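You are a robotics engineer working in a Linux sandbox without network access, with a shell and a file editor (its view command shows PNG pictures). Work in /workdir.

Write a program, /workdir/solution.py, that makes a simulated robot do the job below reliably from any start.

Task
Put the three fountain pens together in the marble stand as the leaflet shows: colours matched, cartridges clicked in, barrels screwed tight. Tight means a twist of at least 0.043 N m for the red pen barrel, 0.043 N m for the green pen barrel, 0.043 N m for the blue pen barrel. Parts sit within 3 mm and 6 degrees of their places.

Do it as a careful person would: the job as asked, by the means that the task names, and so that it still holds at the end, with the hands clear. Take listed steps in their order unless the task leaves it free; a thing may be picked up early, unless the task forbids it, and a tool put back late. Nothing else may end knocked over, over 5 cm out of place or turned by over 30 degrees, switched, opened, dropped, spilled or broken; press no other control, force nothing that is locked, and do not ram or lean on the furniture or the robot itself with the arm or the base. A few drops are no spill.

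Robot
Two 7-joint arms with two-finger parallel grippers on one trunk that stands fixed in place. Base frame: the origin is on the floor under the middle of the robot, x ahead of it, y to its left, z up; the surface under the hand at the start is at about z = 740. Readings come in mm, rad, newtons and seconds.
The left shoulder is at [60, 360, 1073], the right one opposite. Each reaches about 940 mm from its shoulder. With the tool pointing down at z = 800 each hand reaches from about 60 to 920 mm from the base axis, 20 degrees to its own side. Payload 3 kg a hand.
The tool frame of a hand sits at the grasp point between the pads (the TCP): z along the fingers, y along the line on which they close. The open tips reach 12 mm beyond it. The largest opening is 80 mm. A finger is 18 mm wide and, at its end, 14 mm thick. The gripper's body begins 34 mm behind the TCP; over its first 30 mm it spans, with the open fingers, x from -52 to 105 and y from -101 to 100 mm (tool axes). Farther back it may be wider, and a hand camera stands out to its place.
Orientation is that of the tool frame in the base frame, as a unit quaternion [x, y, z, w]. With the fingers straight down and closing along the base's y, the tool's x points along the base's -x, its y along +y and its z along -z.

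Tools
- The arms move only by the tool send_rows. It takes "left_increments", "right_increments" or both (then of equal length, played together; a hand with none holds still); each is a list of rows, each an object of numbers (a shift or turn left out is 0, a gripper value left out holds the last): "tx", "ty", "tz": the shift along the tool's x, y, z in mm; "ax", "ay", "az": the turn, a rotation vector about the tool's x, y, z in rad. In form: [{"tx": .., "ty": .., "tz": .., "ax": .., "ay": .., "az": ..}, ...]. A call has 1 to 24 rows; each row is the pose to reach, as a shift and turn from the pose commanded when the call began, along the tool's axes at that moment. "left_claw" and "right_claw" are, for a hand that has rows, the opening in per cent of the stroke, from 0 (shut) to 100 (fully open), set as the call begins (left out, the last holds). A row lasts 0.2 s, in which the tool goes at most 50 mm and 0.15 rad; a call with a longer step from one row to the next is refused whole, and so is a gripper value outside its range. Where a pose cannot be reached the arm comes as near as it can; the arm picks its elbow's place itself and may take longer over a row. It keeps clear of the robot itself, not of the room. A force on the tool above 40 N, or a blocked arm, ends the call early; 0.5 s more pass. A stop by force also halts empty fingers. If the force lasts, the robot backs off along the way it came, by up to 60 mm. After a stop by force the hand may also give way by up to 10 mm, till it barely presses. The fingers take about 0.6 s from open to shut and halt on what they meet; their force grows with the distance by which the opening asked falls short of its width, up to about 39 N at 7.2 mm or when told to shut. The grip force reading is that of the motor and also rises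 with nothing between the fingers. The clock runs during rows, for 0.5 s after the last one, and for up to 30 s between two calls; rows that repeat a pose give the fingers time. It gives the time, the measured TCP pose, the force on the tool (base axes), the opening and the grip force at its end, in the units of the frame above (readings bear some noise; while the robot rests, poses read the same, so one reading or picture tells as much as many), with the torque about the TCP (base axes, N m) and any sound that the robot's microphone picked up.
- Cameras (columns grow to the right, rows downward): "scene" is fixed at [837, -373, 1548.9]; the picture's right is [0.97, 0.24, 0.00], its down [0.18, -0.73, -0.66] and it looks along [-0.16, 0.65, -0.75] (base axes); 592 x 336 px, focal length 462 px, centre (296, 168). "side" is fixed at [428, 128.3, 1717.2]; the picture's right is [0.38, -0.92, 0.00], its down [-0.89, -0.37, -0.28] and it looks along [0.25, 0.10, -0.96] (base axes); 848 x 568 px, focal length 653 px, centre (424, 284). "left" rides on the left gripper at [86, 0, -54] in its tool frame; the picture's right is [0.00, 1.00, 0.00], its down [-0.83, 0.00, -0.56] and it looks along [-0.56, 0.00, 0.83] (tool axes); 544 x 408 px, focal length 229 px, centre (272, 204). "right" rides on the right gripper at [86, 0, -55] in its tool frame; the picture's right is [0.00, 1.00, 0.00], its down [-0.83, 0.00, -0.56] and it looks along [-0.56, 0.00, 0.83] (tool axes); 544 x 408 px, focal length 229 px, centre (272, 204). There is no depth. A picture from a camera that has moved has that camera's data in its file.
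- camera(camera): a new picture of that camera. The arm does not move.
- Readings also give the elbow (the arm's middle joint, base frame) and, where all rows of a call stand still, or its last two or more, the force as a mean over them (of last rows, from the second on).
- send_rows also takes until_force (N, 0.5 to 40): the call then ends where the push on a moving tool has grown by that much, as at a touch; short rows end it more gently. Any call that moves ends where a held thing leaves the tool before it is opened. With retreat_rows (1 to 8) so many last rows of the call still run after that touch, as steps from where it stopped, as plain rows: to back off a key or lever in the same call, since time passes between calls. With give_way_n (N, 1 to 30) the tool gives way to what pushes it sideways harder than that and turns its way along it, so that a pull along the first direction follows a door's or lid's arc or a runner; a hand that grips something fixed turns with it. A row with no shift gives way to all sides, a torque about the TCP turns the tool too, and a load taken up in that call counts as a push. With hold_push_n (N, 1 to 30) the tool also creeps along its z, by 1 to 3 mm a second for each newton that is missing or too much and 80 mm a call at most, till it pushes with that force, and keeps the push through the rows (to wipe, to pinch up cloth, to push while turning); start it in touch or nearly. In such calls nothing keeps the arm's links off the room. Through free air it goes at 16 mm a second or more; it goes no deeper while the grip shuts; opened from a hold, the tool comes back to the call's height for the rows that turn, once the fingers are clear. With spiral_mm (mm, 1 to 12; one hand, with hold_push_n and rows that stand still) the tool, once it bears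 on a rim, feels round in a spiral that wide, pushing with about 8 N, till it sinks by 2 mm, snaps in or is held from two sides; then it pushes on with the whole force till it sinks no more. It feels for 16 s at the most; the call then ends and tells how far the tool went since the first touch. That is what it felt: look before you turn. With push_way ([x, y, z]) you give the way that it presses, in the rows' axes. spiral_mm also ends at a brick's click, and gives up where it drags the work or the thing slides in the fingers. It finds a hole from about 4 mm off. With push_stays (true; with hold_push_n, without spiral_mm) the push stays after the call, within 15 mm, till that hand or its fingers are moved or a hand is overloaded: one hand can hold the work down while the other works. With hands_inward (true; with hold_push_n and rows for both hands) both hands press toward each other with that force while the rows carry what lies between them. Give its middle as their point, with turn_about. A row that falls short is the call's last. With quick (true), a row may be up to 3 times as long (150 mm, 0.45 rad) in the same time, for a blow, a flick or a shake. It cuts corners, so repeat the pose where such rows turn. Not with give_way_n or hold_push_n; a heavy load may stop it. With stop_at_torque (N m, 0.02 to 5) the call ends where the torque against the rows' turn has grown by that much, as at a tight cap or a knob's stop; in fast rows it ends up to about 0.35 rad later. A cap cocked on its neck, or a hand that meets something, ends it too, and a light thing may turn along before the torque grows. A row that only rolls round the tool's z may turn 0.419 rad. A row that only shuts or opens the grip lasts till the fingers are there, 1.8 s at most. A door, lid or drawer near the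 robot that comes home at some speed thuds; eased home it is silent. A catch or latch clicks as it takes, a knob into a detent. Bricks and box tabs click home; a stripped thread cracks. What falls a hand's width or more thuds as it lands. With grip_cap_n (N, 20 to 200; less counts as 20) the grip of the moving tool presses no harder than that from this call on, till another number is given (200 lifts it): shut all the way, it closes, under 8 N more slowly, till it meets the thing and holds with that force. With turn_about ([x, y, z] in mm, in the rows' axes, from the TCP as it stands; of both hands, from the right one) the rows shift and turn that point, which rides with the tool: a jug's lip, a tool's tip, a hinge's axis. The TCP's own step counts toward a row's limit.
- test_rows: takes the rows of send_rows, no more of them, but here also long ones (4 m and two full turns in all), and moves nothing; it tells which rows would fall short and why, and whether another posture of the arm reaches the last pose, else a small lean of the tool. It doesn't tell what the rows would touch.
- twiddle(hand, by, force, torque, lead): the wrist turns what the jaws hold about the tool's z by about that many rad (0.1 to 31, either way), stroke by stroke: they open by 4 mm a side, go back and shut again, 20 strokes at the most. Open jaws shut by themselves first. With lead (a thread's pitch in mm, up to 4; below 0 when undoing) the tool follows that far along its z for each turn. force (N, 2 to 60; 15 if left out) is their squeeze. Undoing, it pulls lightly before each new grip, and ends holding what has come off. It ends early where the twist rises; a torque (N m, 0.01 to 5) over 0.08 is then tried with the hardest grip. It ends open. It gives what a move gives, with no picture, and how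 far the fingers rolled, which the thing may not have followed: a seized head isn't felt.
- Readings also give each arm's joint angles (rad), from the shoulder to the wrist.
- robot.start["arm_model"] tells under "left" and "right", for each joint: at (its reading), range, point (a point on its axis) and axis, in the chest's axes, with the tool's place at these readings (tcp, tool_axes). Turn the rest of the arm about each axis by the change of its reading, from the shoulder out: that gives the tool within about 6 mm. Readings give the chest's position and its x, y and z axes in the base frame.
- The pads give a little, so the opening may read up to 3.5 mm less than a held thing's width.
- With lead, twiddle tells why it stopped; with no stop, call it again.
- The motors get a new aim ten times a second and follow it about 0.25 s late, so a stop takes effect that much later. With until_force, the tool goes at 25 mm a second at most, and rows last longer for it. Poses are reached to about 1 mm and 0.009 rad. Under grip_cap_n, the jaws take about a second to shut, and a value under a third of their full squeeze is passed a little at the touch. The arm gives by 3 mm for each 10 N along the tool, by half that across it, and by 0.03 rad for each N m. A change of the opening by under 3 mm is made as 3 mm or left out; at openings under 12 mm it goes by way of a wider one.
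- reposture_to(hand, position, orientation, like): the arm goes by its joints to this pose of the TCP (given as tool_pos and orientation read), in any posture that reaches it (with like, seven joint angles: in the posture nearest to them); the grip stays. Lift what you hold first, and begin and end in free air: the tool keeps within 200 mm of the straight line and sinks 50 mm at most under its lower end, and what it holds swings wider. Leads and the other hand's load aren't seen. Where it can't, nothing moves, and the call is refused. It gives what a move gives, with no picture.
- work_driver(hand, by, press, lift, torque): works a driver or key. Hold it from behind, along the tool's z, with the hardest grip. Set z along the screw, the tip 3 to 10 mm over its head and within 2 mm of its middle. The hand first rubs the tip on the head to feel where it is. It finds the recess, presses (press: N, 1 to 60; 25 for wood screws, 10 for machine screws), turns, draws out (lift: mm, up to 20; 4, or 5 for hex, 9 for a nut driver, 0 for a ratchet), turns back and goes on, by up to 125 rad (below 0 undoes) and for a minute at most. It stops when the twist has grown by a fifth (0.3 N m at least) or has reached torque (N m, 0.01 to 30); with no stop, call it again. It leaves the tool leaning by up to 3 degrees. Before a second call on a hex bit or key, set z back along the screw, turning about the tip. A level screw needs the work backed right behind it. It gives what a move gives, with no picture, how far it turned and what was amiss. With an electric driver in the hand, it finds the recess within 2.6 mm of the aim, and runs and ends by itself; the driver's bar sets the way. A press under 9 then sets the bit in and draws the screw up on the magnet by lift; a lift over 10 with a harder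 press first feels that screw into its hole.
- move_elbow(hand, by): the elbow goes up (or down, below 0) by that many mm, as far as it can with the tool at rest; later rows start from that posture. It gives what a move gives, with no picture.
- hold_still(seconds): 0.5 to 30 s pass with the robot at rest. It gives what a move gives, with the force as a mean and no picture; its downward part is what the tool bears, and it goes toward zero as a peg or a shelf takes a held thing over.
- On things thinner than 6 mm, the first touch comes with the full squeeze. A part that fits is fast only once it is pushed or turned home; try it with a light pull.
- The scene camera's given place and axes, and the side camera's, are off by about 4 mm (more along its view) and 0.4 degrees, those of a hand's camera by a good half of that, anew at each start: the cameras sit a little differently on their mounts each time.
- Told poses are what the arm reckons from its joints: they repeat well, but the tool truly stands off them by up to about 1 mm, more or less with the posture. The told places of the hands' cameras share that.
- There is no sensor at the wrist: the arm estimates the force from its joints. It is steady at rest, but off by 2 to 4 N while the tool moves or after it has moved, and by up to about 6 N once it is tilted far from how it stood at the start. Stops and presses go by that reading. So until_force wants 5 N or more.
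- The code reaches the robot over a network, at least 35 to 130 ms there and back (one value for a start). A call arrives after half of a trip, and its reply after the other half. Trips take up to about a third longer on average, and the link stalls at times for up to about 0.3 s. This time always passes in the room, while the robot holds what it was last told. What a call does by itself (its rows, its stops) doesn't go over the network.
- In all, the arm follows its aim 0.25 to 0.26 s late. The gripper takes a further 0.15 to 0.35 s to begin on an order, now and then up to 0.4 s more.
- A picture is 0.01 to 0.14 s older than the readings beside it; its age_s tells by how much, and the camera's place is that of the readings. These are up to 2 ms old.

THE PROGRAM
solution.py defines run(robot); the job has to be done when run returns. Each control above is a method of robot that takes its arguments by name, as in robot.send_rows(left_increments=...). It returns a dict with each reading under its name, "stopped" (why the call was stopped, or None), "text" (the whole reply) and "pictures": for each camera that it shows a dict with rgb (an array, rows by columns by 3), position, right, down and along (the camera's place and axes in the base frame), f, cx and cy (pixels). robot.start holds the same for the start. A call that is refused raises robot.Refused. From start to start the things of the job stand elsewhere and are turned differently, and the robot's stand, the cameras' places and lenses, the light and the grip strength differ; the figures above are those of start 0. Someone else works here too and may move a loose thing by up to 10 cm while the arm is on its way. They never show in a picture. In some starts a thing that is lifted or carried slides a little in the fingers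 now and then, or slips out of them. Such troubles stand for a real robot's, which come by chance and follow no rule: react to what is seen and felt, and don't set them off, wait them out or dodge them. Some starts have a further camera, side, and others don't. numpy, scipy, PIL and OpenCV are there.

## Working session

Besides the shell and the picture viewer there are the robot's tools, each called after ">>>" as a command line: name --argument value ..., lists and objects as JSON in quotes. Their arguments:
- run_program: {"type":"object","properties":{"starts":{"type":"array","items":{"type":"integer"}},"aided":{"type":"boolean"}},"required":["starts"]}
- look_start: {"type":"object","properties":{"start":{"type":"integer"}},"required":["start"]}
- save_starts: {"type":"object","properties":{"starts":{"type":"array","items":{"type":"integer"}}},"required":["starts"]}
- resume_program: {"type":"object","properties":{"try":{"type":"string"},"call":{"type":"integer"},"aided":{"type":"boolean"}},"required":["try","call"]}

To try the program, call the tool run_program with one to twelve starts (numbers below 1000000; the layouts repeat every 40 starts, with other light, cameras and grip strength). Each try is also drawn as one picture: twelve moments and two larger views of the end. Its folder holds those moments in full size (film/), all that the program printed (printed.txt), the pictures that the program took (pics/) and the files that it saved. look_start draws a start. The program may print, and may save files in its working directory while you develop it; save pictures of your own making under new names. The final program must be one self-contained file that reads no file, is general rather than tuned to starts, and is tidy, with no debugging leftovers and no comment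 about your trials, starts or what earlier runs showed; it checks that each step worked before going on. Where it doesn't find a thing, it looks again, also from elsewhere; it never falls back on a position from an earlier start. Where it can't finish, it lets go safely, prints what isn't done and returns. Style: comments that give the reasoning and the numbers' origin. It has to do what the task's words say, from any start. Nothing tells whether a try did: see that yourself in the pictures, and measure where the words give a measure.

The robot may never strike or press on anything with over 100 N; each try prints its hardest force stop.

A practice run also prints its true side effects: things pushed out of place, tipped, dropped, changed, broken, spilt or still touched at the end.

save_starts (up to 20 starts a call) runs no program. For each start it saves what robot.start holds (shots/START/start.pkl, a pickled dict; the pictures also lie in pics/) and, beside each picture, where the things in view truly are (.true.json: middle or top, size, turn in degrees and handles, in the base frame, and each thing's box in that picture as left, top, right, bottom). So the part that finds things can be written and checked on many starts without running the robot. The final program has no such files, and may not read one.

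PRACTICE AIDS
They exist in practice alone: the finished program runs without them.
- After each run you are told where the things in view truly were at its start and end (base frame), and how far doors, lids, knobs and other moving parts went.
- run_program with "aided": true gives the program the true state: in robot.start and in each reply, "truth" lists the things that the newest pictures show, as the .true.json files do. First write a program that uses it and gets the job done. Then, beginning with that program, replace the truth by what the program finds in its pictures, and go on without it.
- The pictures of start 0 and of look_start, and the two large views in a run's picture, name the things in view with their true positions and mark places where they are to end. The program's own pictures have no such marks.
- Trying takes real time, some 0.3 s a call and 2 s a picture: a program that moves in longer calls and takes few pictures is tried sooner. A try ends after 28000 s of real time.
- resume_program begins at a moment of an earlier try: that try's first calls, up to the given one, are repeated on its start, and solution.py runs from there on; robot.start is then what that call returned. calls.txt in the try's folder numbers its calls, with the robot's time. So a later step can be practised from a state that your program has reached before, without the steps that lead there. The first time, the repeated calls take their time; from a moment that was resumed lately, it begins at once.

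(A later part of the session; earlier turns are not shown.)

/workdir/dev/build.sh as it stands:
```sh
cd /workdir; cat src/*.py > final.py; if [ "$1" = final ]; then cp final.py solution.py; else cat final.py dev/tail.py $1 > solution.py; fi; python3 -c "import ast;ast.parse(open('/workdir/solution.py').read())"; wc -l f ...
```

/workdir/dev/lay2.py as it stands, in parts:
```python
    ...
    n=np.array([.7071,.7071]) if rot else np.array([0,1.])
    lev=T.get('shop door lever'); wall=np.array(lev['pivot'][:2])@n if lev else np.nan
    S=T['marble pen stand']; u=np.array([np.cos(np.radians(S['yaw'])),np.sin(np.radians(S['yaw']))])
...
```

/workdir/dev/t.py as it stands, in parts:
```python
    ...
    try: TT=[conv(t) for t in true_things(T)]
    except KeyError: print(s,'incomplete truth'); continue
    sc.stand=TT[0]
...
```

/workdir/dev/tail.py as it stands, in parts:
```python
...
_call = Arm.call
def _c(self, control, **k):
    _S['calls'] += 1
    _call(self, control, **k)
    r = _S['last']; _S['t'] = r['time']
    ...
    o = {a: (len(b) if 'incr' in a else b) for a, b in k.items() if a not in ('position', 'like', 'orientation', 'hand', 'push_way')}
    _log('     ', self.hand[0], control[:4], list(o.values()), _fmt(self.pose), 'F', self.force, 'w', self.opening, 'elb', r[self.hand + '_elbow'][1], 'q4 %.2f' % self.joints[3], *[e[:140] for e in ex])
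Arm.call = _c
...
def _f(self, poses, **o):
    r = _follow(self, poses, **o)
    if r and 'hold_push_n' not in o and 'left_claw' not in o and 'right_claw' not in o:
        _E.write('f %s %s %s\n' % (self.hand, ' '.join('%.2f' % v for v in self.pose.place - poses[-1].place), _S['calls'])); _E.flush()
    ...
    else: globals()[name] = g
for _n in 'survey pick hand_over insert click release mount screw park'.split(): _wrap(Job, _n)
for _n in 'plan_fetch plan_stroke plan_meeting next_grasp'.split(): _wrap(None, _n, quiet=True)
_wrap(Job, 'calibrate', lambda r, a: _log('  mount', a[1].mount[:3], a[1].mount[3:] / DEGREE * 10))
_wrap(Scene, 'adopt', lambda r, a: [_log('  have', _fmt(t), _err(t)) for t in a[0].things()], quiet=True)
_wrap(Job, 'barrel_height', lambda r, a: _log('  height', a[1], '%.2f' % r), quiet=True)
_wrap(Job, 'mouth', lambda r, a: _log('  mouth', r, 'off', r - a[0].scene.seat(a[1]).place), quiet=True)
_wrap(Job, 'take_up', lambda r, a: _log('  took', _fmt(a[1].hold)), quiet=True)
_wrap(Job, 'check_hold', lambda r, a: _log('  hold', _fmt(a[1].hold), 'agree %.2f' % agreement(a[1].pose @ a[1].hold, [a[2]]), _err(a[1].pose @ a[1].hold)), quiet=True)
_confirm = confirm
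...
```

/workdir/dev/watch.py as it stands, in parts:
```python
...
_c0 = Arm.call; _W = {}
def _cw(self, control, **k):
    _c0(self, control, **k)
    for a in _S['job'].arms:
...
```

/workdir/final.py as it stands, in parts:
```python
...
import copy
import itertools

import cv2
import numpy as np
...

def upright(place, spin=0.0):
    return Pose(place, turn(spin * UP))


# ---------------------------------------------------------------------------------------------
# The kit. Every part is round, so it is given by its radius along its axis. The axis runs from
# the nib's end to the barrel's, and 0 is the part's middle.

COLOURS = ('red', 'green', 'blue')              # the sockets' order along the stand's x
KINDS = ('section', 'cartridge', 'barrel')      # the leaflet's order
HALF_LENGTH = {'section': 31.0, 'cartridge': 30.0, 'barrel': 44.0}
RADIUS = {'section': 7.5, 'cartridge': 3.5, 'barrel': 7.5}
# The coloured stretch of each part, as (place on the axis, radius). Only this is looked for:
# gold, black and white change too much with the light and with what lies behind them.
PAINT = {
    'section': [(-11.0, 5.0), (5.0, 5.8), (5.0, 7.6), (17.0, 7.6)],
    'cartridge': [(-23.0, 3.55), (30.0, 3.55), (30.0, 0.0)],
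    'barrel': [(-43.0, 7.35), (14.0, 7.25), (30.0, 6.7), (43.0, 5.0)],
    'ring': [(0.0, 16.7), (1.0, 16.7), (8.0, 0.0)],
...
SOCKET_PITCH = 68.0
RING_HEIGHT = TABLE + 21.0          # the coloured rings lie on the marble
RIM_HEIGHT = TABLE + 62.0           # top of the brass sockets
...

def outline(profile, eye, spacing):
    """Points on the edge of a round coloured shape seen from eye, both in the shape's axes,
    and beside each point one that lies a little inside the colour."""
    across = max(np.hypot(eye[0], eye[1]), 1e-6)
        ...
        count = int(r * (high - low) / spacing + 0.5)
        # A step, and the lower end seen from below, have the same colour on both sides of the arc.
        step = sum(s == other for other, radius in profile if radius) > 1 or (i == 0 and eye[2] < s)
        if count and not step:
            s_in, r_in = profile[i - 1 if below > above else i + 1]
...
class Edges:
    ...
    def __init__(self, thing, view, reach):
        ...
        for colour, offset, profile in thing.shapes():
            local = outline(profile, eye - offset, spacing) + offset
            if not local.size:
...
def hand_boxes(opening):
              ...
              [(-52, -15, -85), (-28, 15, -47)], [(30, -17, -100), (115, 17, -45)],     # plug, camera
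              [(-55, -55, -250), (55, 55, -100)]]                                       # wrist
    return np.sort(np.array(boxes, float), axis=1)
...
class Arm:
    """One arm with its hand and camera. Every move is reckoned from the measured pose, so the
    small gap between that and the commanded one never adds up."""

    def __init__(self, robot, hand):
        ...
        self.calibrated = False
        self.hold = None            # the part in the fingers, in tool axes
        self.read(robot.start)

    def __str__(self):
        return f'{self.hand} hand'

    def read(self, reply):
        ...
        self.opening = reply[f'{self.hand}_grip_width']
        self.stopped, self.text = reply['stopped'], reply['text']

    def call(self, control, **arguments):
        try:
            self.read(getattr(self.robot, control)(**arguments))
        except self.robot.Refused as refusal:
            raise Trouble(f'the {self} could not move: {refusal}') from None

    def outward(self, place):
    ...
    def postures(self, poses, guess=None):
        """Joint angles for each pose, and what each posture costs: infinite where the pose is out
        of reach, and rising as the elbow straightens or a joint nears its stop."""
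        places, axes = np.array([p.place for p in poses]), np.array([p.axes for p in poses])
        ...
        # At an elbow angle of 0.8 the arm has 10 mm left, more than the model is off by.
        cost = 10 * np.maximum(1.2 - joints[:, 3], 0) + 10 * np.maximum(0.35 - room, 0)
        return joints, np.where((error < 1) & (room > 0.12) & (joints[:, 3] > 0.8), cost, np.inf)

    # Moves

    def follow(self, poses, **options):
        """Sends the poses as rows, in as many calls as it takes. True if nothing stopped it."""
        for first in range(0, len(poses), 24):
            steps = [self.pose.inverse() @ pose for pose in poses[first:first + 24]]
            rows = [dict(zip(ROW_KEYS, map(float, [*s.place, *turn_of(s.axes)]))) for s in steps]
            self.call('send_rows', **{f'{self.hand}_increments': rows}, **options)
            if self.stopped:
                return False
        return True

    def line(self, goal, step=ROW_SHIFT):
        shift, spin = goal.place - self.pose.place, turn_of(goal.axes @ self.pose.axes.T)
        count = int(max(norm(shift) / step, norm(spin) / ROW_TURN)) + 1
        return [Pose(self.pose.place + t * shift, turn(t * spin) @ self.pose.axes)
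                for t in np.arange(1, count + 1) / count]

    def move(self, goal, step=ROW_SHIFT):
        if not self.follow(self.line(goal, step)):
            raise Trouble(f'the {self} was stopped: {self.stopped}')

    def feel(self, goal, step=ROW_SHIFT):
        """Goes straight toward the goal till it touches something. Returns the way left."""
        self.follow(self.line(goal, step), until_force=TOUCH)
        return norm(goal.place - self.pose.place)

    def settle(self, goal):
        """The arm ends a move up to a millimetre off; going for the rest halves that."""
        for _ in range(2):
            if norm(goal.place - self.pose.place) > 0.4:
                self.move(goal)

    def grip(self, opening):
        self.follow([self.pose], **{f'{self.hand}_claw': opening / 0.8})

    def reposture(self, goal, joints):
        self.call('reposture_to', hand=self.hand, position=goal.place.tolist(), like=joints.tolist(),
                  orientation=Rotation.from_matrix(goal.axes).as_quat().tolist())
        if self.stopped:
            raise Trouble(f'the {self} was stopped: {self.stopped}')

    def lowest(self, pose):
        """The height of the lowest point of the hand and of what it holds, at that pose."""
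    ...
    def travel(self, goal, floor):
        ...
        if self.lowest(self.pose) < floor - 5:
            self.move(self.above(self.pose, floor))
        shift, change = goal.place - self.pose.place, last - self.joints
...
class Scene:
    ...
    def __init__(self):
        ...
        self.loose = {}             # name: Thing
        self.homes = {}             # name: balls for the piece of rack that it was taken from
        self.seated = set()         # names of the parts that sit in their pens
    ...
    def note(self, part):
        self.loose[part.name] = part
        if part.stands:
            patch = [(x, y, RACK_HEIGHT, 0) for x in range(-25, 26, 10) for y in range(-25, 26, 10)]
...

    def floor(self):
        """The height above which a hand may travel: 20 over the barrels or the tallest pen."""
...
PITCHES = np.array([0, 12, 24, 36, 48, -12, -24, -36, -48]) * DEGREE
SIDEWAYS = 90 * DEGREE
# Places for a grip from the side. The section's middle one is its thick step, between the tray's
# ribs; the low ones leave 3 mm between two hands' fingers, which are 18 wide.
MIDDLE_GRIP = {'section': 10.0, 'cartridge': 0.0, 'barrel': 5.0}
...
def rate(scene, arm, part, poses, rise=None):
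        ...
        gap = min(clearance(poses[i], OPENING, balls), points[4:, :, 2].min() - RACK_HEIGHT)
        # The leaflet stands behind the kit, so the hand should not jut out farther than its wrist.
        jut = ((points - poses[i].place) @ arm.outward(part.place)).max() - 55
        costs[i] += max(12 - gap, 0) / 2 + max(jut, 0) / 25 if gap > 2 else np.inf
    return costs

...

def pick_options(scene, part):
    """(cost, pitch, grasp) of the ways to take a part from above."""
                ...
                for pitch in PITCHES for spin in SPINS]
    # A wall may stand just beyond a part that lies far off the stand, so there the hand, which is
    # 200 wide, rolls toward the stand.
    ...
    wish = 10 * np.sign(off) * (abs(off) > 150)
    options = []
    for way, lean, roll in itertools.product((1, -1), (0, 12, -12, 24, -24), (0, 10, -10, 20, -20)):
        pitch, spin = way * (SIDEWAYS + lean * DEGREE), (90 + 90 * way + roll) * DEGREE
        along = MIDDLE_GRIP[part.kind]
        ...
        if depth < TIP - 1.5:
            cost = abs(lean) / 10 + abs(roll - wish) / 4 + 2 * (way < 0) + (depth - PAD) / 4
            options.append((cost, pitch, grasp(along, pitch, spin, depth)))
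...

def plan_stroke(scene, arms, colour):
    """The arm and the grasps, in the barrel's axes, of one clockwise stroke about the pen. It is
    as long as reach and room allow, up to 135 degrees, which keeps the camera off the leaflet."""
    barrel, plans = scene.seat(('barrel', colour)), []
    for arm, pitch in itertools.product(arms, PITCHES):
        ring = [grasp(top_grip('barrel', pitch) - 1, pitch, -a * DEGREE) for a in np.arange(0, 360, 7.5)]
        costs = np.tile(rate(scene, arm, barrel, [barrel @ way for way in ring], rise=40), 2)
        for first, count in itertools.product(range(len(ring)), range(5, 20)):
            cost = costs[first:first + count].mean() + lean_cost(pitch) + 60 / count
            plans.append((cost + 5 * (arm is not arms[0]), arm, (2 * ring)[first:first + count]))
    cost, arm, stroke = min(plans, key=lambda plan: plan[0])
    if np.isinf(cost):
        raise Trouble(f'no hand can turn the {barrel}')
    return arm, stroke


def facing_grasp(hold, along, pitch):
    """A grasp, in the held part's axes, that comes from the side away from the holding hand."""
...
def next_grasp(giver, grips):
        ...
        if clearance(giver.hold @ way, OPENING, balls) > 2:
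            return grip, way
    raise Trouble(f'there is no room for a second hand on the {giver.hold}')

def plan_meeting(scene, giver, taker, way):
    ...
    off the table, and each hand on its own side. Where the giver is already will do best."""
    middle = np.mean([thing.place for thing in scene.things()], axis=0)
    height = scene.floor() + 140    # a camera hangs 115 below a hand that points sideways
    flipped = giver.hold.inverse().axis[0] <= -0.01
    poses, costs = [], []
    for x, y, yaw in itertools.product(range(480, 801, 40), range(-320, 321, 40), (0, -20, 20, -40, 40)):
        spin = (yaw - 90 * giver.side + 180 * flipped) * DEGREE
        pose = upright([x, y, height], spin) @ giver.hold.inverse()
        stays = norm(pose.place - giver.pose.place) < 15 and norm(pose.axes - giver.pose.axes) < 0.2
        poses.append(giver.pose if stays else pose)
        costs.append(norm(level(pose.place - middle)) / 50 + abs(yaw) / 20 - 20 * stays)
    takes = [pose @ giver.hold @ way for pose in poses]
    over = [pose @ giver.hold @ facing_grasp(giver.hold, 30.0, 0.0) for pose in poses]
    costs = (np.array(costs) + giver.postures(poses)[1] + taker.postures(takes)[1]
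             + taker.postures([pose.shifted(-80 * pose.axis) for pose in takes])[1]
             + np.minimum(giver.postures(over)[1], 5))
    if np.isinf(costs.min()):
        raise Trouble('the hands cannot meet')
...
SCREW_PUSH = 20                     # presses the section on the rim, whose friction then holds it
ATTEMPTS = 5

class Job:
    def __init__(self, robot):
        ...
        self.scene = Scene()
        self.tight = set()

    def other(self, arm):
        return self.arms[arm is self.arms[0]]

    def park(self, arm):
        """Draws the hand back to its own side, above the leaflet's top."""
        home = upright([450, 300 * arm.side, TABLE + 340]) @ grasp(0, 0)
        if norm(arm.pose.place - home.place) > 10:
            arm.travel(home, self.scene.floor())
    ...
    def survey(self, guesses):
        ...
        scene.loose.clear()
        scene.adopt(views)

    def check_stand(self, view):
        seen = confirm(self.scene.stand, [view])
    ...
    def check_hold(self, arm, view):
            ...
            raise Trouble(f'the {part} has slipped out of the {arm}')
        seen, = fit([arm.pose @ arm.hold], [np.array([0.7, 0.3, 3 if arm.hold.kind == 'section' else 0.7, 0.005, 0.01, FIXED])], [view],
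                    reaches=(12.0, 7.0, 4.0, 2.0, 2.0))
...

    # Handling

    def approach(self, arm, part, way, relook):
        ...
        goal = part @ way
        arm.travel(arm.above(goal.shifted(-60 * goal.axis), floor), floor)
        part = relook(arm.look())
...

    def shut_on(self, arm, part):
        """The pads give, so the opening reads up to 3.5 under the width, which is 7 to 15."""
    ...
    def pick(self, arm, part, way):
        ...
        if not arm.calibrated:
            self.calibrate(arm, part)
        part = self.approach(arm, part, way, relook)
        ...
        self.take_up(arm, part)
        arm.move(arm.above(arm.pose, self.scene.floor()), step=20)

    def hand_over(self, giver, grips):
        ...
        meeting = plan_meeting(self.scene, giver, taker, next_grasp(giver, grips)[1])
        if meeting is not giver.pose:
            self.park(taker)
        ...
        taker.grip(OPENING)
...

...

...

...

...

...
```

View /workdir/dev/m.png

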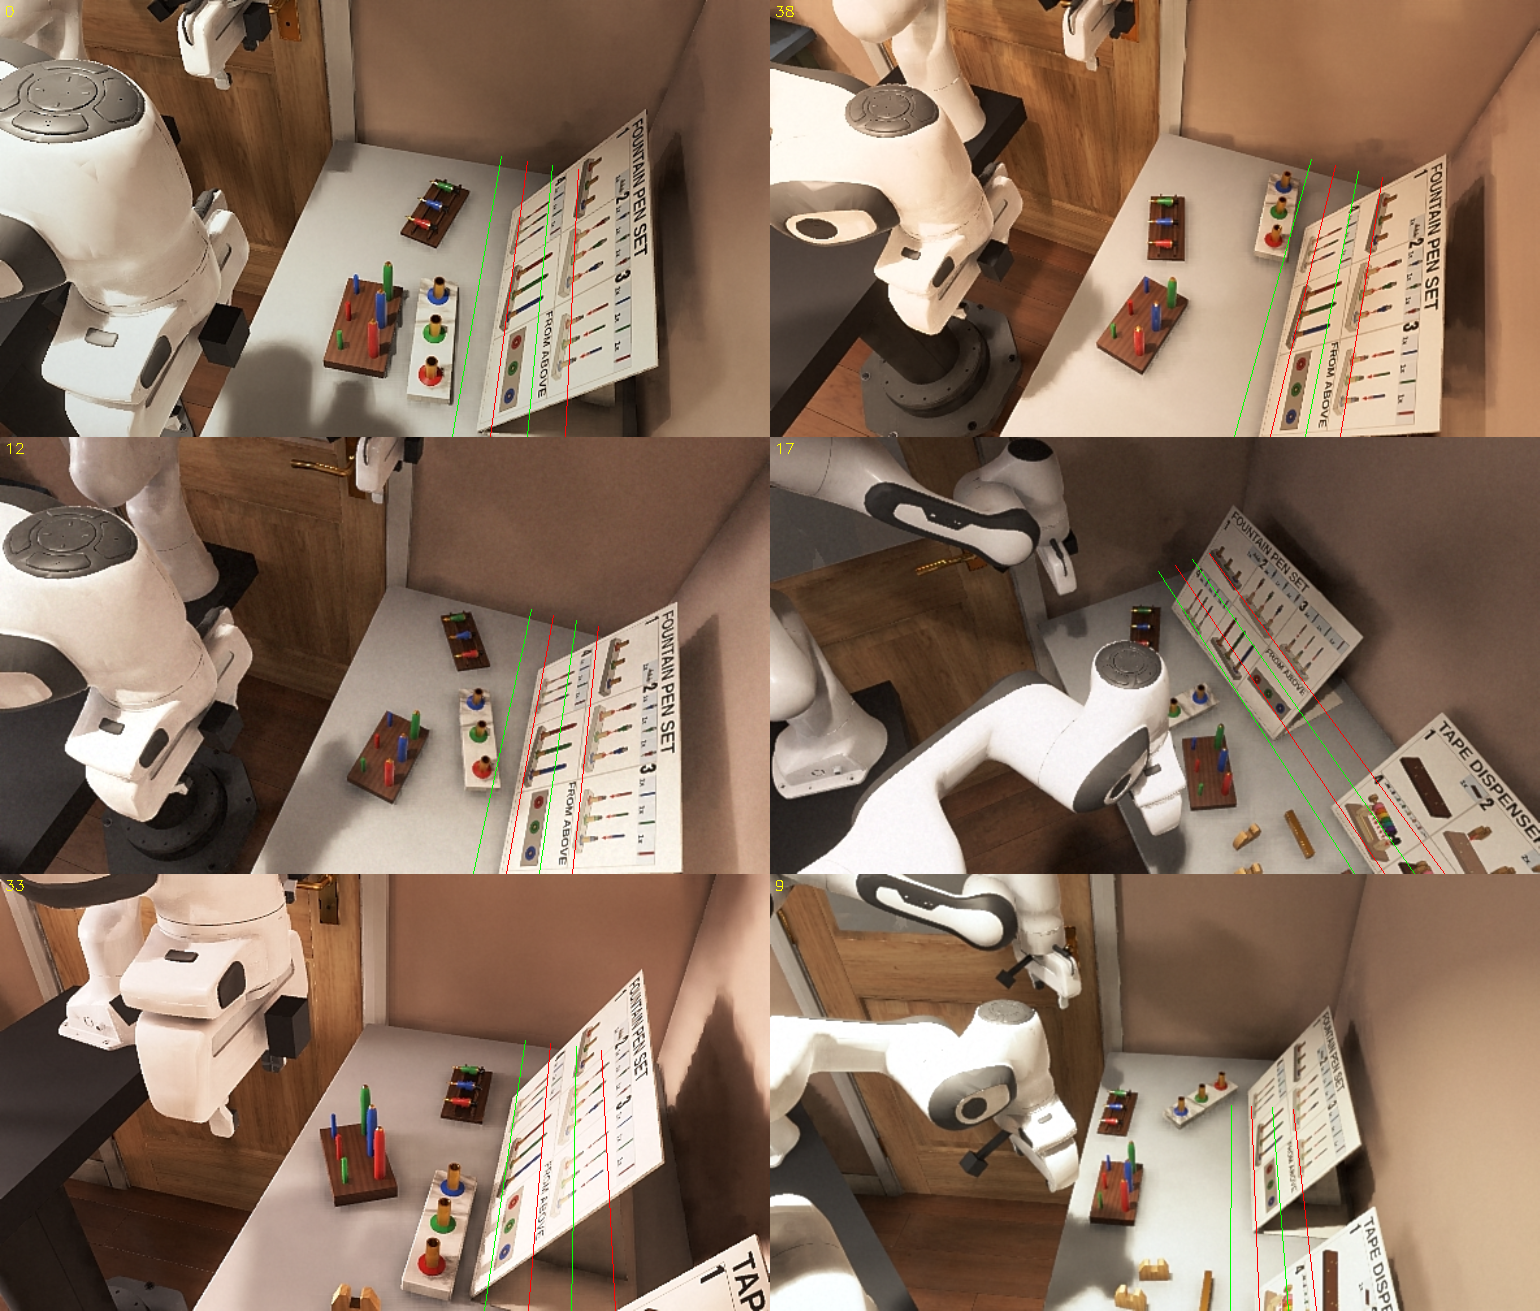

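```bash
cd /workdir; cp -r src src_v1; cat > dev/ed.py <<'E'
def sub(f,a,b):
    f='/workdir/'+f; s=open(f).read(); assert s.count(a)==1,(f,a[:80],s.count(a)); open(f,'w').write(s.replace(a,b))
def cut(f,a,b,new):
    f='/workdir/'+f; s=open(f).read(); assert s.count(a)==1,(f,a,s.count(a)); i=s.index(a); j=s.index(b,i+1) if b else len(s); open(f,'w').write(s[:i]+new+s[j:])
E
cd dev; python3 - <<'E'
from ed import *
sub('src/a_head.py','''def upright(place, spin=0.0):
    return Pose(place, turn(spin * UP))
''','''def upright(place, spin=0.0):
    return Pose(place, turn(spin * UP))


class Hull:
    """The convex outline, seen from above, of some places: how far they reach in 24 directions."""
    WAYS = turn(np.outer(np.arange(24) * np.pi / 12, UP)) @ X

    def __init__(self, places):
        self.bounds = (np.asarray(places) @ self.WAYS.T).max(0)

    def excess(self, points):
        return (points @ self.WAYS.T - self.bounds).max(-1)
''')
sub('src/b_kit.py',"[(-11.0, 5.0), (5.0, 5.8), (5.0, 7.6), (17.0, 7.6)]","[(-11.0, 5.05), (5.0, 5.9), (5.0, 7.7), (17.0, 7.7)]")
sub('src/b_kit.py',"[(-43.0, 7.35), (14.0, 7.25), (30.0, 6.7), (43.0, 5.0)]","[(-42.0, 7.35), (15.0, 7.25), (31.0, 6.7), (44.0, 5.2)]")
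sub('src/b_kit.py',"RING_HEIGHT = TABLE + 21.0 ","RING_HEIGHT = TABLE + 22.5 ")
sub('src/c_vision.py','''def outline(profile, eye, spacing):
    """Points on the edge of a round coloured shape seen from eye, both in the shape's axes,
    and beside each point one that lies a little inside the colour."""''','''def outline(profile, eye, spacing, sunk=False):
    """Points on the edge of a round coloured shape seen from eye, both in the shape's axes, and
    beside each point one a little along the edge and one a little inside the colour."""''')
sub('src/c_vision.py','''        # A step, and the lower end seen from below, have the same colour on both sides of the arc.
        step = sum(s == other for other, radius in profile if radius) > 1 or (i == 0 and eye[2] < s)
''','''        # The colour goes on beyond a step, and beyond a lower end that is seen from below or in a hole.
        step = sum(s == other for other, radius in profile if radius) > 1 or (i == 0 and (sunk or eye[2] < s))
''')
sub('src/c_vision.py',"outline(profile, eye - offset, spacing) + offset","outline(profile, eye - offset, spacing, thing.sunk > 0) + offset")

sub('src/d_arm.py','''    """One arm with its hand and camera. Every move is reckoned from the measured pose, so the
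    small gap between that and the commanded one never adds up."""''','''    """One arm with its hand and camera."""''')
sub('src/d_arm.py','''        self.hold = None            # the part in the fingers, in tool axes
        self.read(robot.start)
''','''        self.hold = None            # the part in the fingers, in tool axes
        self.room = None            # a Hull of the places that are known to be free
        self.clicks = 0
        self.read(robot.start)
        self.aim = self.pose        # the commanded pose, which rows are reckoned from
''')
sub('src/d_arm.py',"""        self.stopped, self.text = reply['stopped'], reply['text']

    def call(self, control, **arguments):
        try:
            self.read(getattr(self.robot, control)(**arguments))
        except self.robot.Refused as refusal:
            raise Trouble(f'the {self} could not move: {refusal}') from None
""","""        self.stopped = reply['stopped']
        self.clicks += bool(re.search('heard:.*(snap|click)', reply['text']))

    def call(self, control, goal, **arguments):
        try:
            self.read(getattr(self.robot, control)(**arguments))
        except self.robot.Refused as refusal:
            raise Trouble(f'the {self} could not move: {refusal}') from None
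        # A free move ends within about 1 mm of its goal, off by a new amount each time.
        self.aim = self.pose if self.stopped or norm(goal.place - self.pose.place) > 1.5 else goal
""")
sub('src/a_head.py',"import itertools\n","import itertools\nimport re\n")
sub('src/d_arm.py',"""        cost = 10 * np.maximum(1.2 - joints[:, 3], 0) + 10 * np.maximum(0.35 - room, 0)
""","""        cost = 10 * np.maximum(1.2 - joints[:, 3], 0) + 10 * np.maximum(0.35 - room, 0)
        # Walls and the leaflet aren't looked for. Being flat, they lie outside the hull of free
        # places, and a wall about 100 beyond it at the nearest. Elbow and wrist are 150 thick.
        hand = np.einsum('nij,kj->nki', axes, corners(hand_boxes(0.0)[4:]).reshape(-1, 3)) + places[:, None]
        out = np.maximum(self.room.excess(hand).max(1), self.room.excess(points[:, (3, 5)]).max(1) + 75)
        cost += np.maximum(out - 55, 0) / 25 + np.maximum(out - 88, 0) / 2
""")
sub('src/d_arm.py','of reach, and rising as the elbow straightens or a joint nears its stop."""','of reach, and rising as the elbow straightens, a joint nears its stop or the arm juts out."""')
sub('src/d_arm.py',"[(-55, -55, -250), (55, 55, -100)]]  ","[(-45, -45, -290), (45, 45, -100)]]  ")
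cut('src/d_arm.py',"    def follow(self, poses","    def lowest(",'''    def follow(self, poses, **options):
        """Sends the poses as rows, in as many calls as it takes. True if nothing stopped it."""
        for first in range(0, len(poses), 24):
            batch = poses[first:first + 24]
            steps = [self.aim.inverse() @ pose for pose in batch]
            rows = [dict(zip(ROW_KEYS, map(float, [*s.place, *turn_of(s.axes)]))) for s in steps]
            self.call('send_rows', batch[-1], **{f'{self.hand}_increments': rows}, **options)
            if self.stopped:
                return False
        return True

    def route(self, *legs):
        """Poses along straight legs, each given as (goal, longest step)."""
        poses = [self.aim]
        for goal, step in legs:
            start = poses[-1]
            shift, spin = goal.place - start.place, turn_of(goal.axes @ start.axes.T)
            count = int(max(norm(shift) / step, norm(spin) / ROW_TURN)) + 1
            poses += [Pose(start.place + t * shift, turn(t * spin) @ start.axes)
                      for t in np.arange(1, count + 1) / count]
        return poses[1:]

    def move(self, goal, step=ROW_SHIFT):
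        if not self.follow(self.route((goal, step))):
            raise Trouble(f'the {self} was stopped: {self.stopped}')

    def feel(self, *legs):
        """Goes along the legs till it touches something. Returns the way left to the last goal."""
        self.follow(self.route(*legs), until_force=TOUCH)
        return norm(legs[-1][0].place - self.pose.place)

    def push(self, poses, force, **options):
        """Follows the poses while it presses straight down with that force."""
        self.follow(poses, hold_push_n=force, push_way=(-UP @ self.aim.axes).tolist(), **options)

    def ease(self, force):
        """Takes a push off again: under it, the commanded pose lies 0.6 mm a newton lower."""
        self.follow([self.aim.shifted(0.55 * force * UP)])

    def grip(self, opening, lift=0.0):
        self.follow([self.aim.shifted(lift * UP)], **{f'{self.hand}_claw': opening / 0.8})

    def reposture(self, goal, joints):
        self.call('reposture_to', goal, hand=self.hand, position=goal.place.tolist(), like=joints.tolist(),
                  orientation=Rotation.from_matrix(goal.axes).as_quat().tolist())
        if self.stopped:
            raise Trouble(f'the {self} was stopped: {self.stopped}')

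''')
sub('src/d_arm.py',"self.move(self.above(self.pose, floor))","self.move(self.above(self.aim, floor))")

sub('src/e_scene.py',"""        # The leaflet stands behind the kit, so the hand should not jut out farther than its wrist.
        jut = ((points - poses[i].place) @ arm.outward(part.place)).max() - 55
        costs[i] += max(12 - gap, 0) / 2 + max(jut, 0) / 25 if gap > 2 else np.inf
""","""        costs[i] += max(12 - gap, 0) / 2 if gap > 2 else np.inf
""")
cut('src/e_scene.py',"    # A wall may stand just beyond","        pitch, spin = way *",'''    options = []
    for way, lean, roll in itertools.product((1, -1), range(-36, 37, 12), range(-30, 31, 10)):
''')
sub('src/e_scene.py',"abs(roll - wish) / 4","abs(roll) / 6")
sub('src/e_scene.py',"def pick_options(scene, part):","def pick_options(part):")
sub('src/e_scene.py',"pick_options(scene, part)","pick_options(part)")
cut('src/e_scene.py',"def plan_stroke(","def facing_grasp",'''def plan_stroke(scene, arms, colour):
    """The arm and the grasps, in the barrel's axes, of one clockwise stroke about the pen. It is
    as long as reach and room allow, up to half a turn, as rolling the hand drifts the elbow."""
    barrel, plans = scene.seat(('barrel', colour)), []
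    for arm, pitch in itertools.product(arms, PITCHES):
        ring = [grasp(top_grip('barrel', pitch) - 1, pitch, -a) for a in np.arange(48) * STROKE_STEP]
        costs = np.tile(rate(scene, arm, barrel, [barrel @ way for way in ring], rise=40), 2)
        for first, count in itertools.product(range(48), range(5, 26, 2)):
            cost = costs[first:first + count].mean() + lean_cost(pitch) + 60 / count
            plans.append((cost + 5 * (arm is not arms[0]), arm, (2 * ring)[first:first + count]))
    cost, arm, stroke = min(plans, key=lambda plan: plan[0])
    if np.isinf(cost):
        raise Trouble(f'no hand can turn the {barrel}')
    return arm, stroke


''')
sub('src/e_scene.py',"SIDEWAYS = 90 * DEGREE\n","SIDEWAYS = 90 * DEGREE\nSTROKE_STEP = 7.5 * DEGREE\n")
cut('src/e_scene.py',"    middle = np.mean([thing.place","    takes = [",'''    height = scene.floor() + 140    # a camera hangs 115 below a hand that points sideways
    flipped = giver.hold.inverse().axis[0] <= -0.01
    poses, costs = [], []
    for x, y, yaw in itertools.product(range(440, 881, 40), range(-480, 481, 40), (0, -20, 20, -40, 40)):
        off = scene.hull().excess(np.array([x, y, 0]))
        if off < 60:
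            spin = (yaw - 90 * giver.side + 180 * flipped) * DEGREE
            pose = giver.above(upright([x, y, height], spin) @ giver.hold.inverse(), scene.floor())
            stays = norm(pose.place - giver.aim.place) < 15 and norm(pose.axes - giver.aim.axes) < 0.2
            poses.append(giver.aim if stays else pose)
            costs.append(max(off + 40, 0) / 15 + abs(yaw) / 20 - 8 * stays)
''')
cut('src/e_scene.py',"    costs = (np.array(costs) + giver","    if np.isinf(costs.min())",'''    costs = np.array(costs) + np.minimum(giver.postures(over)[1], 5)
    for arm, places in ((giver, poses), (taker, takes)):
        costs += np.maximum(arm.postures(places)[1], arm.postures([drawn_back(p) for p in places])[1])
''')
sub('src/e_scene.py',"def facing_grasp(",'''def drawn_back(pose, distance=60.0):
    return pose.shifted(-distance * pose.axis)


def facing_grasp(''')
sub('src/e_scene.py',"    def floor(self):",'''    def hull(self):
        return Hull(np.vstack([self.stand.balls()[:, :3], *self.places.values()]))

    def floor(self):''')
sub('src/e_scene.py',"        self.loose[part.name] = part\n","        self.loose[part.name], self.places[part.name] = part, part.place\n")
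sub('src/e_scene.py',"        self.homes = {} ","        self.places = {}            # name: where it last stood or lay\n        self.homes = {} ")
sub('src/e_scene.py',"        off = scene.hull().excess(np.array([x, y, 0]))","        off = kit.excess(np.array([x, y, 0]))")
sub('src/e_scene.py',"    poses, costs = [], []\n    for x, y, yaw","    kit, poses, costs = scene.hull(), [], []\n    for x, y, yaw")

J='src/f_job.py'
sub(J,"""        self.tight = set()
""","""        self.tight = set()
        # The robot's own shoulders are 120 thick, and its hands start in free air.
        self.free = [p for arm in self.arms for p in (arm.shoulder + 60 * arm.side * Y, arm.pose.place)]
        self.mark_room()

    def mark_room(self, *places):
        for arm in self.arms:
            arm.room = Hull(self.free + list(places))
""")
sub(J,"""        scene.adopt(views)
""","""        scene.adopt(views)
        self.mark_room(*scene.stand.balls()[:, :3], *scene.places.values())
""")
cut(J,"        seen, = fit([arm.pose @ arm.hold]","    # Handling",'''        give = np.array([0.7, 0.3, 2 if arm.hold.kind == 'section' else 0.7, 0.005, 0.01, FIXED])
        seen, = fit([arm.pose @ arm.hold], [give], [view], reaches=(12.0, 7.0, 4.0, 2.0, 2.0))
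        return arm.pose.inverse() @ seen

''')
cut(J,"        arm.travel(arm.above(goal.shifted(-60","    def shut_on",'''        arm.travel(arm.above(drawn_back(goal), floor), floor)
        part = relook(arm.look())
        top = (part.balls()[:, 2] + part.balls()[:, 3]).max()
        if arm.feel(*[(arm.above(part @ way, height), ROW_SHIFT) for height in (floor, top + 8)]) > 4:
            raise Trouble(f'something is in the way of the {arm} above the {part}')
        part = relook(arm.look())
        if arm.feel((arm.above(part @ way, top + 6), 10), (part @ way, 10)) > 3:
            raise Trouble(f'something is in the way of the {arm} at the {part}')
        return part

''')
sub(J,"self.calibrate(arm, part)","self.calibrate(arm, self.scene.stand)")
sub(J,"arm.move(arm.above(arm.pose, self.scene.floor()), step=20)","arm.move(arm.above(arm.aim, self.scene.floor()), step=20)")
sub(J,"if meeting is not giver.pose:","if meeting is not giver.aim:")
cut(J,"        taker.travel(goal.shifted(-80","        return grip\n",'''        taker.travel(drawn_back(goal), floor)
        try:
            if taker.feel((goal, 10)) > 3:
                raise Trouble(f'the hands met before the {taker} was at the {part}')
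            self.shut_on(taker, part)
        except Trouble:
            taker.move(drawn_back(goal))
            raise
        self.take_up(taker, part)
        giver.hold = None
        giver.grip(OPENING)
        giver.move(drawn_back(giver.aim))
''')
cut(J,"        def tool_at(foot):","    def release",'''        def tool_at(foot):
            return upright(foot + half * UP, spin) @ hold.inverse()

        def short():
            return (arm.pose @ hold).at(-half)[2] - foot[2]

        arm.travel(arm.above(goal, floor), floor)
        for near in (False, True):
            view = arm.look()
            hold = self.check_hold(arm, view)
            self.check_stand(view)
            mouth = self.mouth(name, view)
            if not near:
                start = tool_at(mouth + 8 * UP)
                if arm.feel((arm.above(start, floor), ROW_SHIFT), (start, ROW_SHIFT)) > 4:
                    raise Trouble(f'something is in the way of the {hold}')
        # A stop takes 0.25 s to act, so it goes at 10 mm a second or less where a touch is likely.
        foot = scene.seat(name).at(-half)
        entry = min(mouth[2] - foot[2] - 4, 24.0)
        arm.feel((tool_at(mouth + 4 * UP), 4), (tool_at(mouth - 3 * UP), 2),
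                 (tool_at(foot + entry * UP), 5), (tool_at(foot - 7 * UP), 2))
        if arm.stopped and short() > 4:
            arm.push([arm.aim] * 2, TOUCH, spiral_mm=4)
            arm.ease(TOUCH)
        if abs(short()) > 4:
            raise Trouble(f'the {hold} came to rest {short():.0f} mm above its seat')

    def click(self, arm):
        spot, clicks = arm.pose.place, arm.clicks
        for force in CLICK_PUSH:
            # The arm sags outward under load, so each push steers the hand back over the spot.
            arm.push([arm.aim.shifted(level(spot - arm.pose.place))] * 7, force)
            if arm.clicks > clicks:
                break
        arm.ease(force)
        if arm.clicks == clicks:
            raise Trouble(f'the {arm.hold} did not click')

''')
sub(J,"""        self.scene.seated.add(name)
        arm.move(arm.above(arm.pose, self.scene.floor()))""","""        self.scene.seated.add(name)
        arm.move(arm.above(arm.aim, self.scene.floor()))""")
cut(J,"    def barrel_height(","    def persist",'''    def thread_gap(self, colour, view):
        """How much of the thread still shows under the barrel. The section is fitted along the
        barrel's own axis, so that the camera's errors cancel."""
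        barrel = confirm(self.scene.seat(('barrel', colour)), [view])
        if not barrel:
            raise Trouble(f'the {colour} barrel is not on its pen')
        tight = SEATED['barrel'] - SEATED['section'] - THREAD_TURNS * THREAD_PITCH
        section = self.scene.seat(('section', colour)).put(barrel.at(-tight - 1.5), barrel.axes)
        section, = fit([section], [np.array([FIXED, FIXED, 10, FIXED, FIXED, FIXED])], [view], reaches=(3.0, 2.0))
        return norm(barrel.place - section.place) - tight

    def screw(self, colour):
        """Turns the barrel down in strokes. The push keeps the section from turning along till
        the barrel is at its stop; after that both slip in the socket, so nothing can strip."""
        scene, name = self.scene, ('barrel', colour)
        arm, stroke = plan_stroke(scene, self.arms, colour)
        self.employ(arm)

        def relook(view):
            self.check_stand(view)
            self.thread_gap(colour, view)
            return scene.seat(name)

        barrel = self.approach(arm, scene.seat(name), stroke[0], relook)
        poses = [barrel @ way for way in stroke]
        upright_hand = abs(stroke[0].axis[2]) > 0.999       # then a row may turn twice as far
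        (joints,), _ = arm.postures(poses[:1])
        sag = np.zeros(3)
        angle = (len(stroke) - 1) * STROKE_STEP
        count = int((THREAD_TURNS + 1.3) * 2 * np.pi / angle) + 1
        for i in range(count):
            force = SCREW_PUSH + 6 * (i >= count - 2)
            self.shut_on(arm, barrel)
            rows = [pose.shifted(-sag * force) for pose in poses[:1] * 3 + poses[::1 + upright_hand]]
            arm.push(rows, force)
            stopped = arm.stopped
            sag += 0.7 * level(arm.pose.place - poses[-1].place) / force
            arm.ease(force)
            arm.grip(OPENING)
            if stopped:
                raise Trouble(f'the stroke on the {barrel} was stopped: {stopped}')
            if not upright_hand:
                arm.follow(poses[::-1])
            arm.reposture(poses[0], joints)
        arm.move(arm.above(arm.aim, scene.floor()))
        relook(arm.look())
        self.tight.add(colour)

''')
sub(J,"                        arm.move(arm.above(arm.pose, self.scene.floor()))","                        arm.move(arm.above(arm.aim, self.scene.floor()))")

T='dev/tail.py'
sub(T,"def _c(self, control, **k):","def _c(self, control, goal, **k):")
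sub(T,"    _call(self, control, **k)","    _call(self, control, goal, **k)")
sub(T,"'F', self.force, 'w'","'F', self.force, 'Mz', r[self.hand + '_moment'][2], 'w'")
sub(T,"_wrap(Job, 'barrel_height', lambda r, a: _log('  height', a[1], '%.2f' % r), quiet=True)","_wrap(Job, 'thread_gap', lambda r, a: _log('  gap', a[1], '%.2f' % r, _err(a[0].scene.seat(('barrel', a[1])))), quiet=True)")
sub(T,"_log('  hold', _fmt(a[1].hold), 'agree %.2f' % agreement(a[1].pose @ a[1].hold, [a[2]]), _err(a[1].pose @ a[1].hold))","_log('  hold', _fmt(r), 'agree %.2f' % agreement(a[1].pose @ r, [a[2]]), _err(a[1].pose @ r))")
sub('dev/watch.py',"def _cw(self, control, **k):\n    _c0(self, control, **k)","def _cw(self, control, goal, **k):\n    _c0(self, control, goal, **k)")
E
cat > sim.py <<'E'
"""Kinematic dry run of the real program on a layout, with the true places; reports the nearest approach to wall and things."""
import sys,time
from common import load
exec(open('/workdir/final.py').read())
from vt import true_things
np.set_printoptions(suppress=True,precision=0,linewidth=250)
WALL={10:598,23:648,27:548,28:548}
def run_layout(s,verbose=False):
    st,T=load(s)
    class R: start=st; Refused=ValueError
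    try: TT=[Thing(t.kind,t.colour,t.place,t.axes,t.sunk) for t in true_things(T)]
    except KeyError: return print(s,'incomplete truth')
    TT[0].place[2]=RING_HEIGHT
    rot=s in (7,9,23,35); n=unit(np.array([1,1,0.])) if rot else Y
    wall=WALL[s] if s in WALL else n@level(np.array(T['shop door lever']['centre']))-24
    lever=np.array([[x,wall-54,1021] for x in range(358,430,20)])@(turn(-np.pi/4*UP) if rot else np.eye(3)).T
    j=Job(R); sc=j.scene; worst={}; phase=['start']; out=[]; calls=[0]
    def check(arm,joints):
        place,axes,points,_=arm.forward(joints)
        for p,a,pt in zip(place,axes,points):
            P=Pose(p,a); H=P.carry(corners(hand_boxes(26.))).reshape(-1,3)
            links=np.linspace(pt[3],pt[5],6)
            v={'wall':min(wall-(H@n).max(),wall-(links@n).max()-70),
               'lever':min(clearance(P,26.,np.c_[lever,np.full(4,8)]),np.linalg.norm(links[:,None]-lever,axis=2).min()-78),
               'table':min(H[32:,2].min(),links[:,2].min()-70)-TABLE}
            if sc.stand and phase[0].startswith('~'):
                B=np.vstack([t.balls() for t in sc.things()]); v['kit']=min(clearance(P,26.,B),(np.linalg.norm(links[:,None]-B[:,:3],axis=2)-B[:,3]).min()-70)
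            for k,x in v.items():
                if x<worst.get(k,(1e9,))[0]: worst[k]=(x,arm.hand[0]+' '+phase[0])
    def setp(arm,pose,joints): arm.pose=arm.aim=pose; arm.joints=joints; arm.stopped=None; calls[0]+=1
    def follow(arm,poses,**o):
        js,c=arm.postures(poses,np.tile(arm.joints,(len(poses),1))); check(arm,js[::2]); check(arm,js[-1:])
        if np.isinf(c).any(): out.append('!short(%s)'%phase[0])
        setp(arm,poses[-1],js[-1])
        if arm.hand+'_claw' in o: arm.opening=max(o[arm.hand+'_claw']*.8,6)
        arm.clicks+='hold_push_n' in o
        return True
    def reposture(arm,goal,joints):
        old=phase[0]
        if not old.startswith('screw'): phase[0]='~'+old
        check(arm,np.linspace(arm.joints,joints,7)); phase[0]=old; setp(arm,goal,joints)
    Arm.follow=follow; Arm.reposture=reposture; Arm.look=lambda a:None
    G=globals(); G['confirm']=lambda t,v:t; G['fit']=lambda t,*a,**k:t; G['agreement']=lambda *a:1
    G['find']=lambda poses,*a:[TT[0]]
    def adopt(self,views):
        for t in TT[1:]:
            if t.name not in self.seated: self.note(t)
    Scene.adopt=adopt; j.stand_guesses=lambda:[TT[0].place]
    def desc(p,a): return '%s%d/%d'%(a.hand[0],np.degrees(np.arccos(min(1,-p.axis[2])))+.5,np.degrees((bearing(-p.axes[:,0])-bearing(a.outward(p.place))+np.pi)%(2*np.pi)-np.pi))
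    def wrap(name,fn=None):
        f=getattr(j,name)
        def g(*a):
            phase[0]=name+':'+cur[0]
            if fn: fn(*a)
            return f(*a)
        setattr(j,name,g)
    cur=['']
    def m(name): cur[0]=name[0][0]+name[1][0]; out.append('|'+cur[0])
    wrap('mount',m); wrap('pick',lambda a,p,w:out.append(desc(p@w,a))); wrap('hand_over'); wrap('screw'); wrap('survey')
    f0=j.insert
    def ins(arm):
        phase[0]='insert:'+cur[0]; feel=Arm.feel
        def fl(a,*legs):
            if len(legs)==4: legs=legs[:3]+((legs[3][0].shifted(7*UP),2),)
            return feel(a,*legs)
        Arm.feel=fl
        try: f0(arm)
        finally: Arm.feel=feel
        out.append('>'+desc(arm.pose,arm))
    j.insert=ins
    def pm(*a):
        r=PM(*a); q=(r@a[1].hold).place
        if r is not a[1].aim: out.append('M%d,%d,%d'%tuple(q))
        return r
    def ps(*a):
        arm,stroke=PS(*a); out.append('S'+desc(sc.seat(('barrel',a[2]))@stroke[0],arm)+'x%d'%((len(stroke)-1)*7.5)); return arm,stroke
    G['plan_meeting']=pm; G['plan_stroke']=ps; G['ATTEMPTS']=1; G['print']=lambda *a:out.append('!'+' '.join(map(str,a)))
    t0=time.time()
    try: j.work()
    except Trouble as e: pass
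    phase[0]='park'
    for a in j.arms: j.park(a)
    del G['print']
    print(s,' '.join('%s %.0f(%s)'%(k,*v) for k,v in worst.items()),'%.0fs'%(time.time()-t0),' '.join(o for o in out if verbose or o[0]=='!'),flush=True)
PM,PS=plan_meeting,plan_stroke
v='-v' in sys.argv
for s in sys.argv[1:]:
    if s!='-v': run_layout(int(s),v)
E
cd ..; sh dev/build.sh; cd dev; python3 sim.py -v 1 3 7 & python3 sim.py -v 9 25 0 > /tmp/b; wait; cat /tmp/b
```

```text
1266 final.py
1 wall 113(l screw:bb) lever 104(l ~survey:) table 59(l pick:sb) kit 20(l ~pick:bb) 17s |sr l0/15 M680,80,1009 >l0/29 |sg l0/6 M680,80,1009 >l0/9 |sb l0/11 M680,80,1009 >l0/33 |cr l12/44 >l12/14 |cg l12/47 >l12/9 |cb l12/41 >l12/33 |br l12/0 >l12/14 Sl0/59x180 |bg l0/84 >l0/9 Sl0/54x180 |bb l0/26 >l0/33 Sl0/100x180
3 wall 52(l pick:sg) lever 70(l ~survey:) table 44(l pick:sg) kit 23(l ~pick:br) 14s |sb l0/-10 M600,160,1009 >l0/16 |sg l10/-15 M600,160,1009 >l0/6 |sr l0/-6 M600,160,1009 >l0/11 |cb l12/-31 >l12/16 |cg l12/23 >l12/6 |cr l12/18 >l12/11 |bb l12/48 >l12/16 Sl0/99x180 |bg l0/13 >l0/6 Sl0/36x180 |br l0/22 >l0/11 Sl0/34x180
7 wall 210(l ~survey:) lever 184(l ~survey:) table 185(r ~survey:) kit 62(r ~park) 1s |sb !no hand can bring the blue section to its socket
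9 wall 122(l ~survey:) lever 128(l ~survey:) table 185(r ~survey:) kit 96(r ~survey:) 1s |sr !no hand can bring the red section to its socket
25 wall 4(l pick:sg) lever 26(l ~survey:) table 41(l pick:sg) kit 21(l ~pick:cr) 15s |sr l0/13 M640,160,1009 >l12/13 |sg l16/2 M640,160,1009 >l0/9 |sb l0/8 M640,160,1009 >l0/6 |cr l12/26 >l12/13 |cg l12/31 >l12/9 |cb l12/22 >l12/6 |br l12/59 >l12/13 Sl12/80x165 |bg l0/65 >l0/9 Sl0/9x180 |bb l0/25 >l0/6 Sl0/6x180
0 wall 44(l pick:sg) lever 92(l pick:sg) table 41(l pick:sg) kit 19(l ~pick:bg) 15s |sr l0/-9 M680,80,1009 >l24/-141 |sg l16/-19 M680,80,1009 >l12/-130 |sb l0/-13 M680,80,1009 >l0/14 |cr l24/23 >l24/23 |cg l12/27 >l12/19 |cb l12/19 >l12/14 |br l24/55 >l24/23 Sl24/68x135 |bg l12/-26 >l12/19 Sl12/94x180 |bb l0/22 >l0/0 Sl0/74x180
```

```bash
cd /workdir/dev; cat > /tmp/d.py <<'E'
import sys; sys.path.insert(0,'/workdir/dev')
from common import load
exec(open('/workdir/final.py').read())
from vt import true_things
np.set_printoptions(suppress=True,precision=1,linewidth=250)
for s in (7,9):
    st,T=load(s)
    class R: start=st
    j=Job(R); sc=j.scene
    TT=[Thing(t.kind,t.colour,t.place,t.axes,t.sunk) for t in true_things(T)]
    sc.stand=TT[0]
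    for t in TT[1:]: sc.note(t)
    j.mark_room(*sc.stand.balls()[:,:3],*sc.places.values())
    for c in COLOURS:
        p=sc.loose['section',c]; O=pick_options(p)
        for a in j.arms:
            cs=rate(sc,a,p,[p@w for _,_,w in O]); r=a.postures([p@w for _,_,w in O])[1]
            print(s,c,p.place,p.axis,a,'dist %.0f'%norm(level(p.place-a.shoulder)),'opts',len(O),'reach',np.isfinite(r).sum(),'ok',np.isfinite(cs).sum(),'min %.1f'%cs.min())
        for a in j.arms:
            print('   seat dist %.0f'%norm(level(sc.seat(p.name).place-a.shoulder)),[{int(round(k/DEGREE)):round(float(v)) for k,v in pitch_costs(sc,a,(k_,c)).items() if np.isfinite(v)} for k_ in KINDS])
E
python3 /tmp/d.py
```

```text
7 red [783.  -52.  761.3] [ 0.7 -0.7  0. ] left hand dist 832 opts 26 reach 2 ok 0 min inf
7 red [783.  -52.  761.3] [ 0.7 -0.7  0. ] right hand dist 786 opts 26 reach 14 ok 12 min 0.0
   seat dist 972 [{}, {}, {}]
   seat dist 751 [{0: 0, 12: 1, 24: 2, 36: 2, 48: 9, -12: 1, -24: 2, -36: 3, -48: 7}, {0: 0, 12: 1, 24: 2, 36: 2, 48: 4, -12: 1, -24: 2, -36: 3, -48: 4}, {0: 0, 12: 1, 24: 2, 36: 2, 48: 4, -12: 1, -24: 2, -36: 3, -48: 4}]
7 green [857.   15.  761.3] [ 0.7 -0.7  0. ] left hand dist 868 opts 26 reach 0 ok 0 min inf
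7 green [857.   15.  761.3] [ 0.7 -0.7  0. ] right hand dist 881 opts 26 reach 0 ok 0 min inf
   seat dist 971 [{}, {}, {}]
   seat dist 800 [{12: 1, 24: 2, 36: 2, 48: 8, -12: 1, -24: 2, -36: 3, -48: 4}, {12: 1, 24: 2, 36: 2, 48: 3, -12: 1, -24: 2, -36: 3, -48: 4}, {12: 1, 24: 2, 36: 2, 48: 3, -12: 1, -24: 2, -36: 3, -48: 4}]
7 blue [820.  -19.  761.3] [ 0.7 -0.7  0. ] left hand dist 849 opts 26 reach 1 ok 0 min inf
7 blue [820.  -19.  761.3] [ 0.7 -0.7  0. ] right hand dist 833 opts 26 reach 0 ok 0 min inf
   seat dist 975 [{}, {}, {}]
   seat dist 851 [{24: 3, 36: 2, 48: 8, -24: 4, -36: 3, -48: 4}, {24: 3, 36: 2, 48: 3, -24: 3, -36: 3, -48: 4}, {24: 3, 36: 2, 48: 3, -24: 3, -36: 3, -48: 4}]
9 red [ 695.  -104.   761.3] [ 0.7 -0.8  0. ] left hand dist 786 opts 26 reach 9 ok 6 min 0.0
9 red [ 695.  -104.   761.3] [ 0.7 -0.8  0. ] right hand dist 685 opts 26 reach 25 ok 22 min 0.0
   seat dist 1066 [{}, {}, {}]
   seat dist 936 [{}, {}, {}]
9 green [770.  -38.  761.3] [ 0.7 -0.8  0. ] left hand dist 814 opts 26 reach 6 ok 3 min 5.8
9 green [770.  -38.  761.3] [ 0.7 -0.8  0. ] right hand dist 780 opts 26 reach 14 ok 12 min 3.4
   seat dist 1010 [{}, {}, {}]
   seat dist 869 [{36: 4, 48: 9, -36: 4, -48: 6}, {24: 5, 36: 3, 48: 3, -24: 6, -36: 4, -48: 4}, {24: 5, 36: 3, 48: 3, -24: 5, -36: 3, -48: 4}]
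9 blue [732.  -71.  761.3] [ 0.7 -0.8  0. ] left hand dist 798 opts 26 reach 7 ok 4 min 3.9
9 blue [732.  -71.  761.3] [ 0.7 -0.8  0. ] right hand dist 732 opts 26 reach 24 ok 21 min 1.5
   seat dist 954 [{}, {}, {}]
   seat dist 802 [{12: 1, 24: 2, 36: 2, 48: 8, -12: 2, -24: 2, -36: 3, -48: 4}, {12: 1, 24: 2, 36: 2, 48: 3, -12: 1, -24: 2, -36: 3, -48: 4}, {12: 1, 24: 2, 36: 2, 48: 3, -12: 1, -24: 2, -36: 3, -48: 4}]
```

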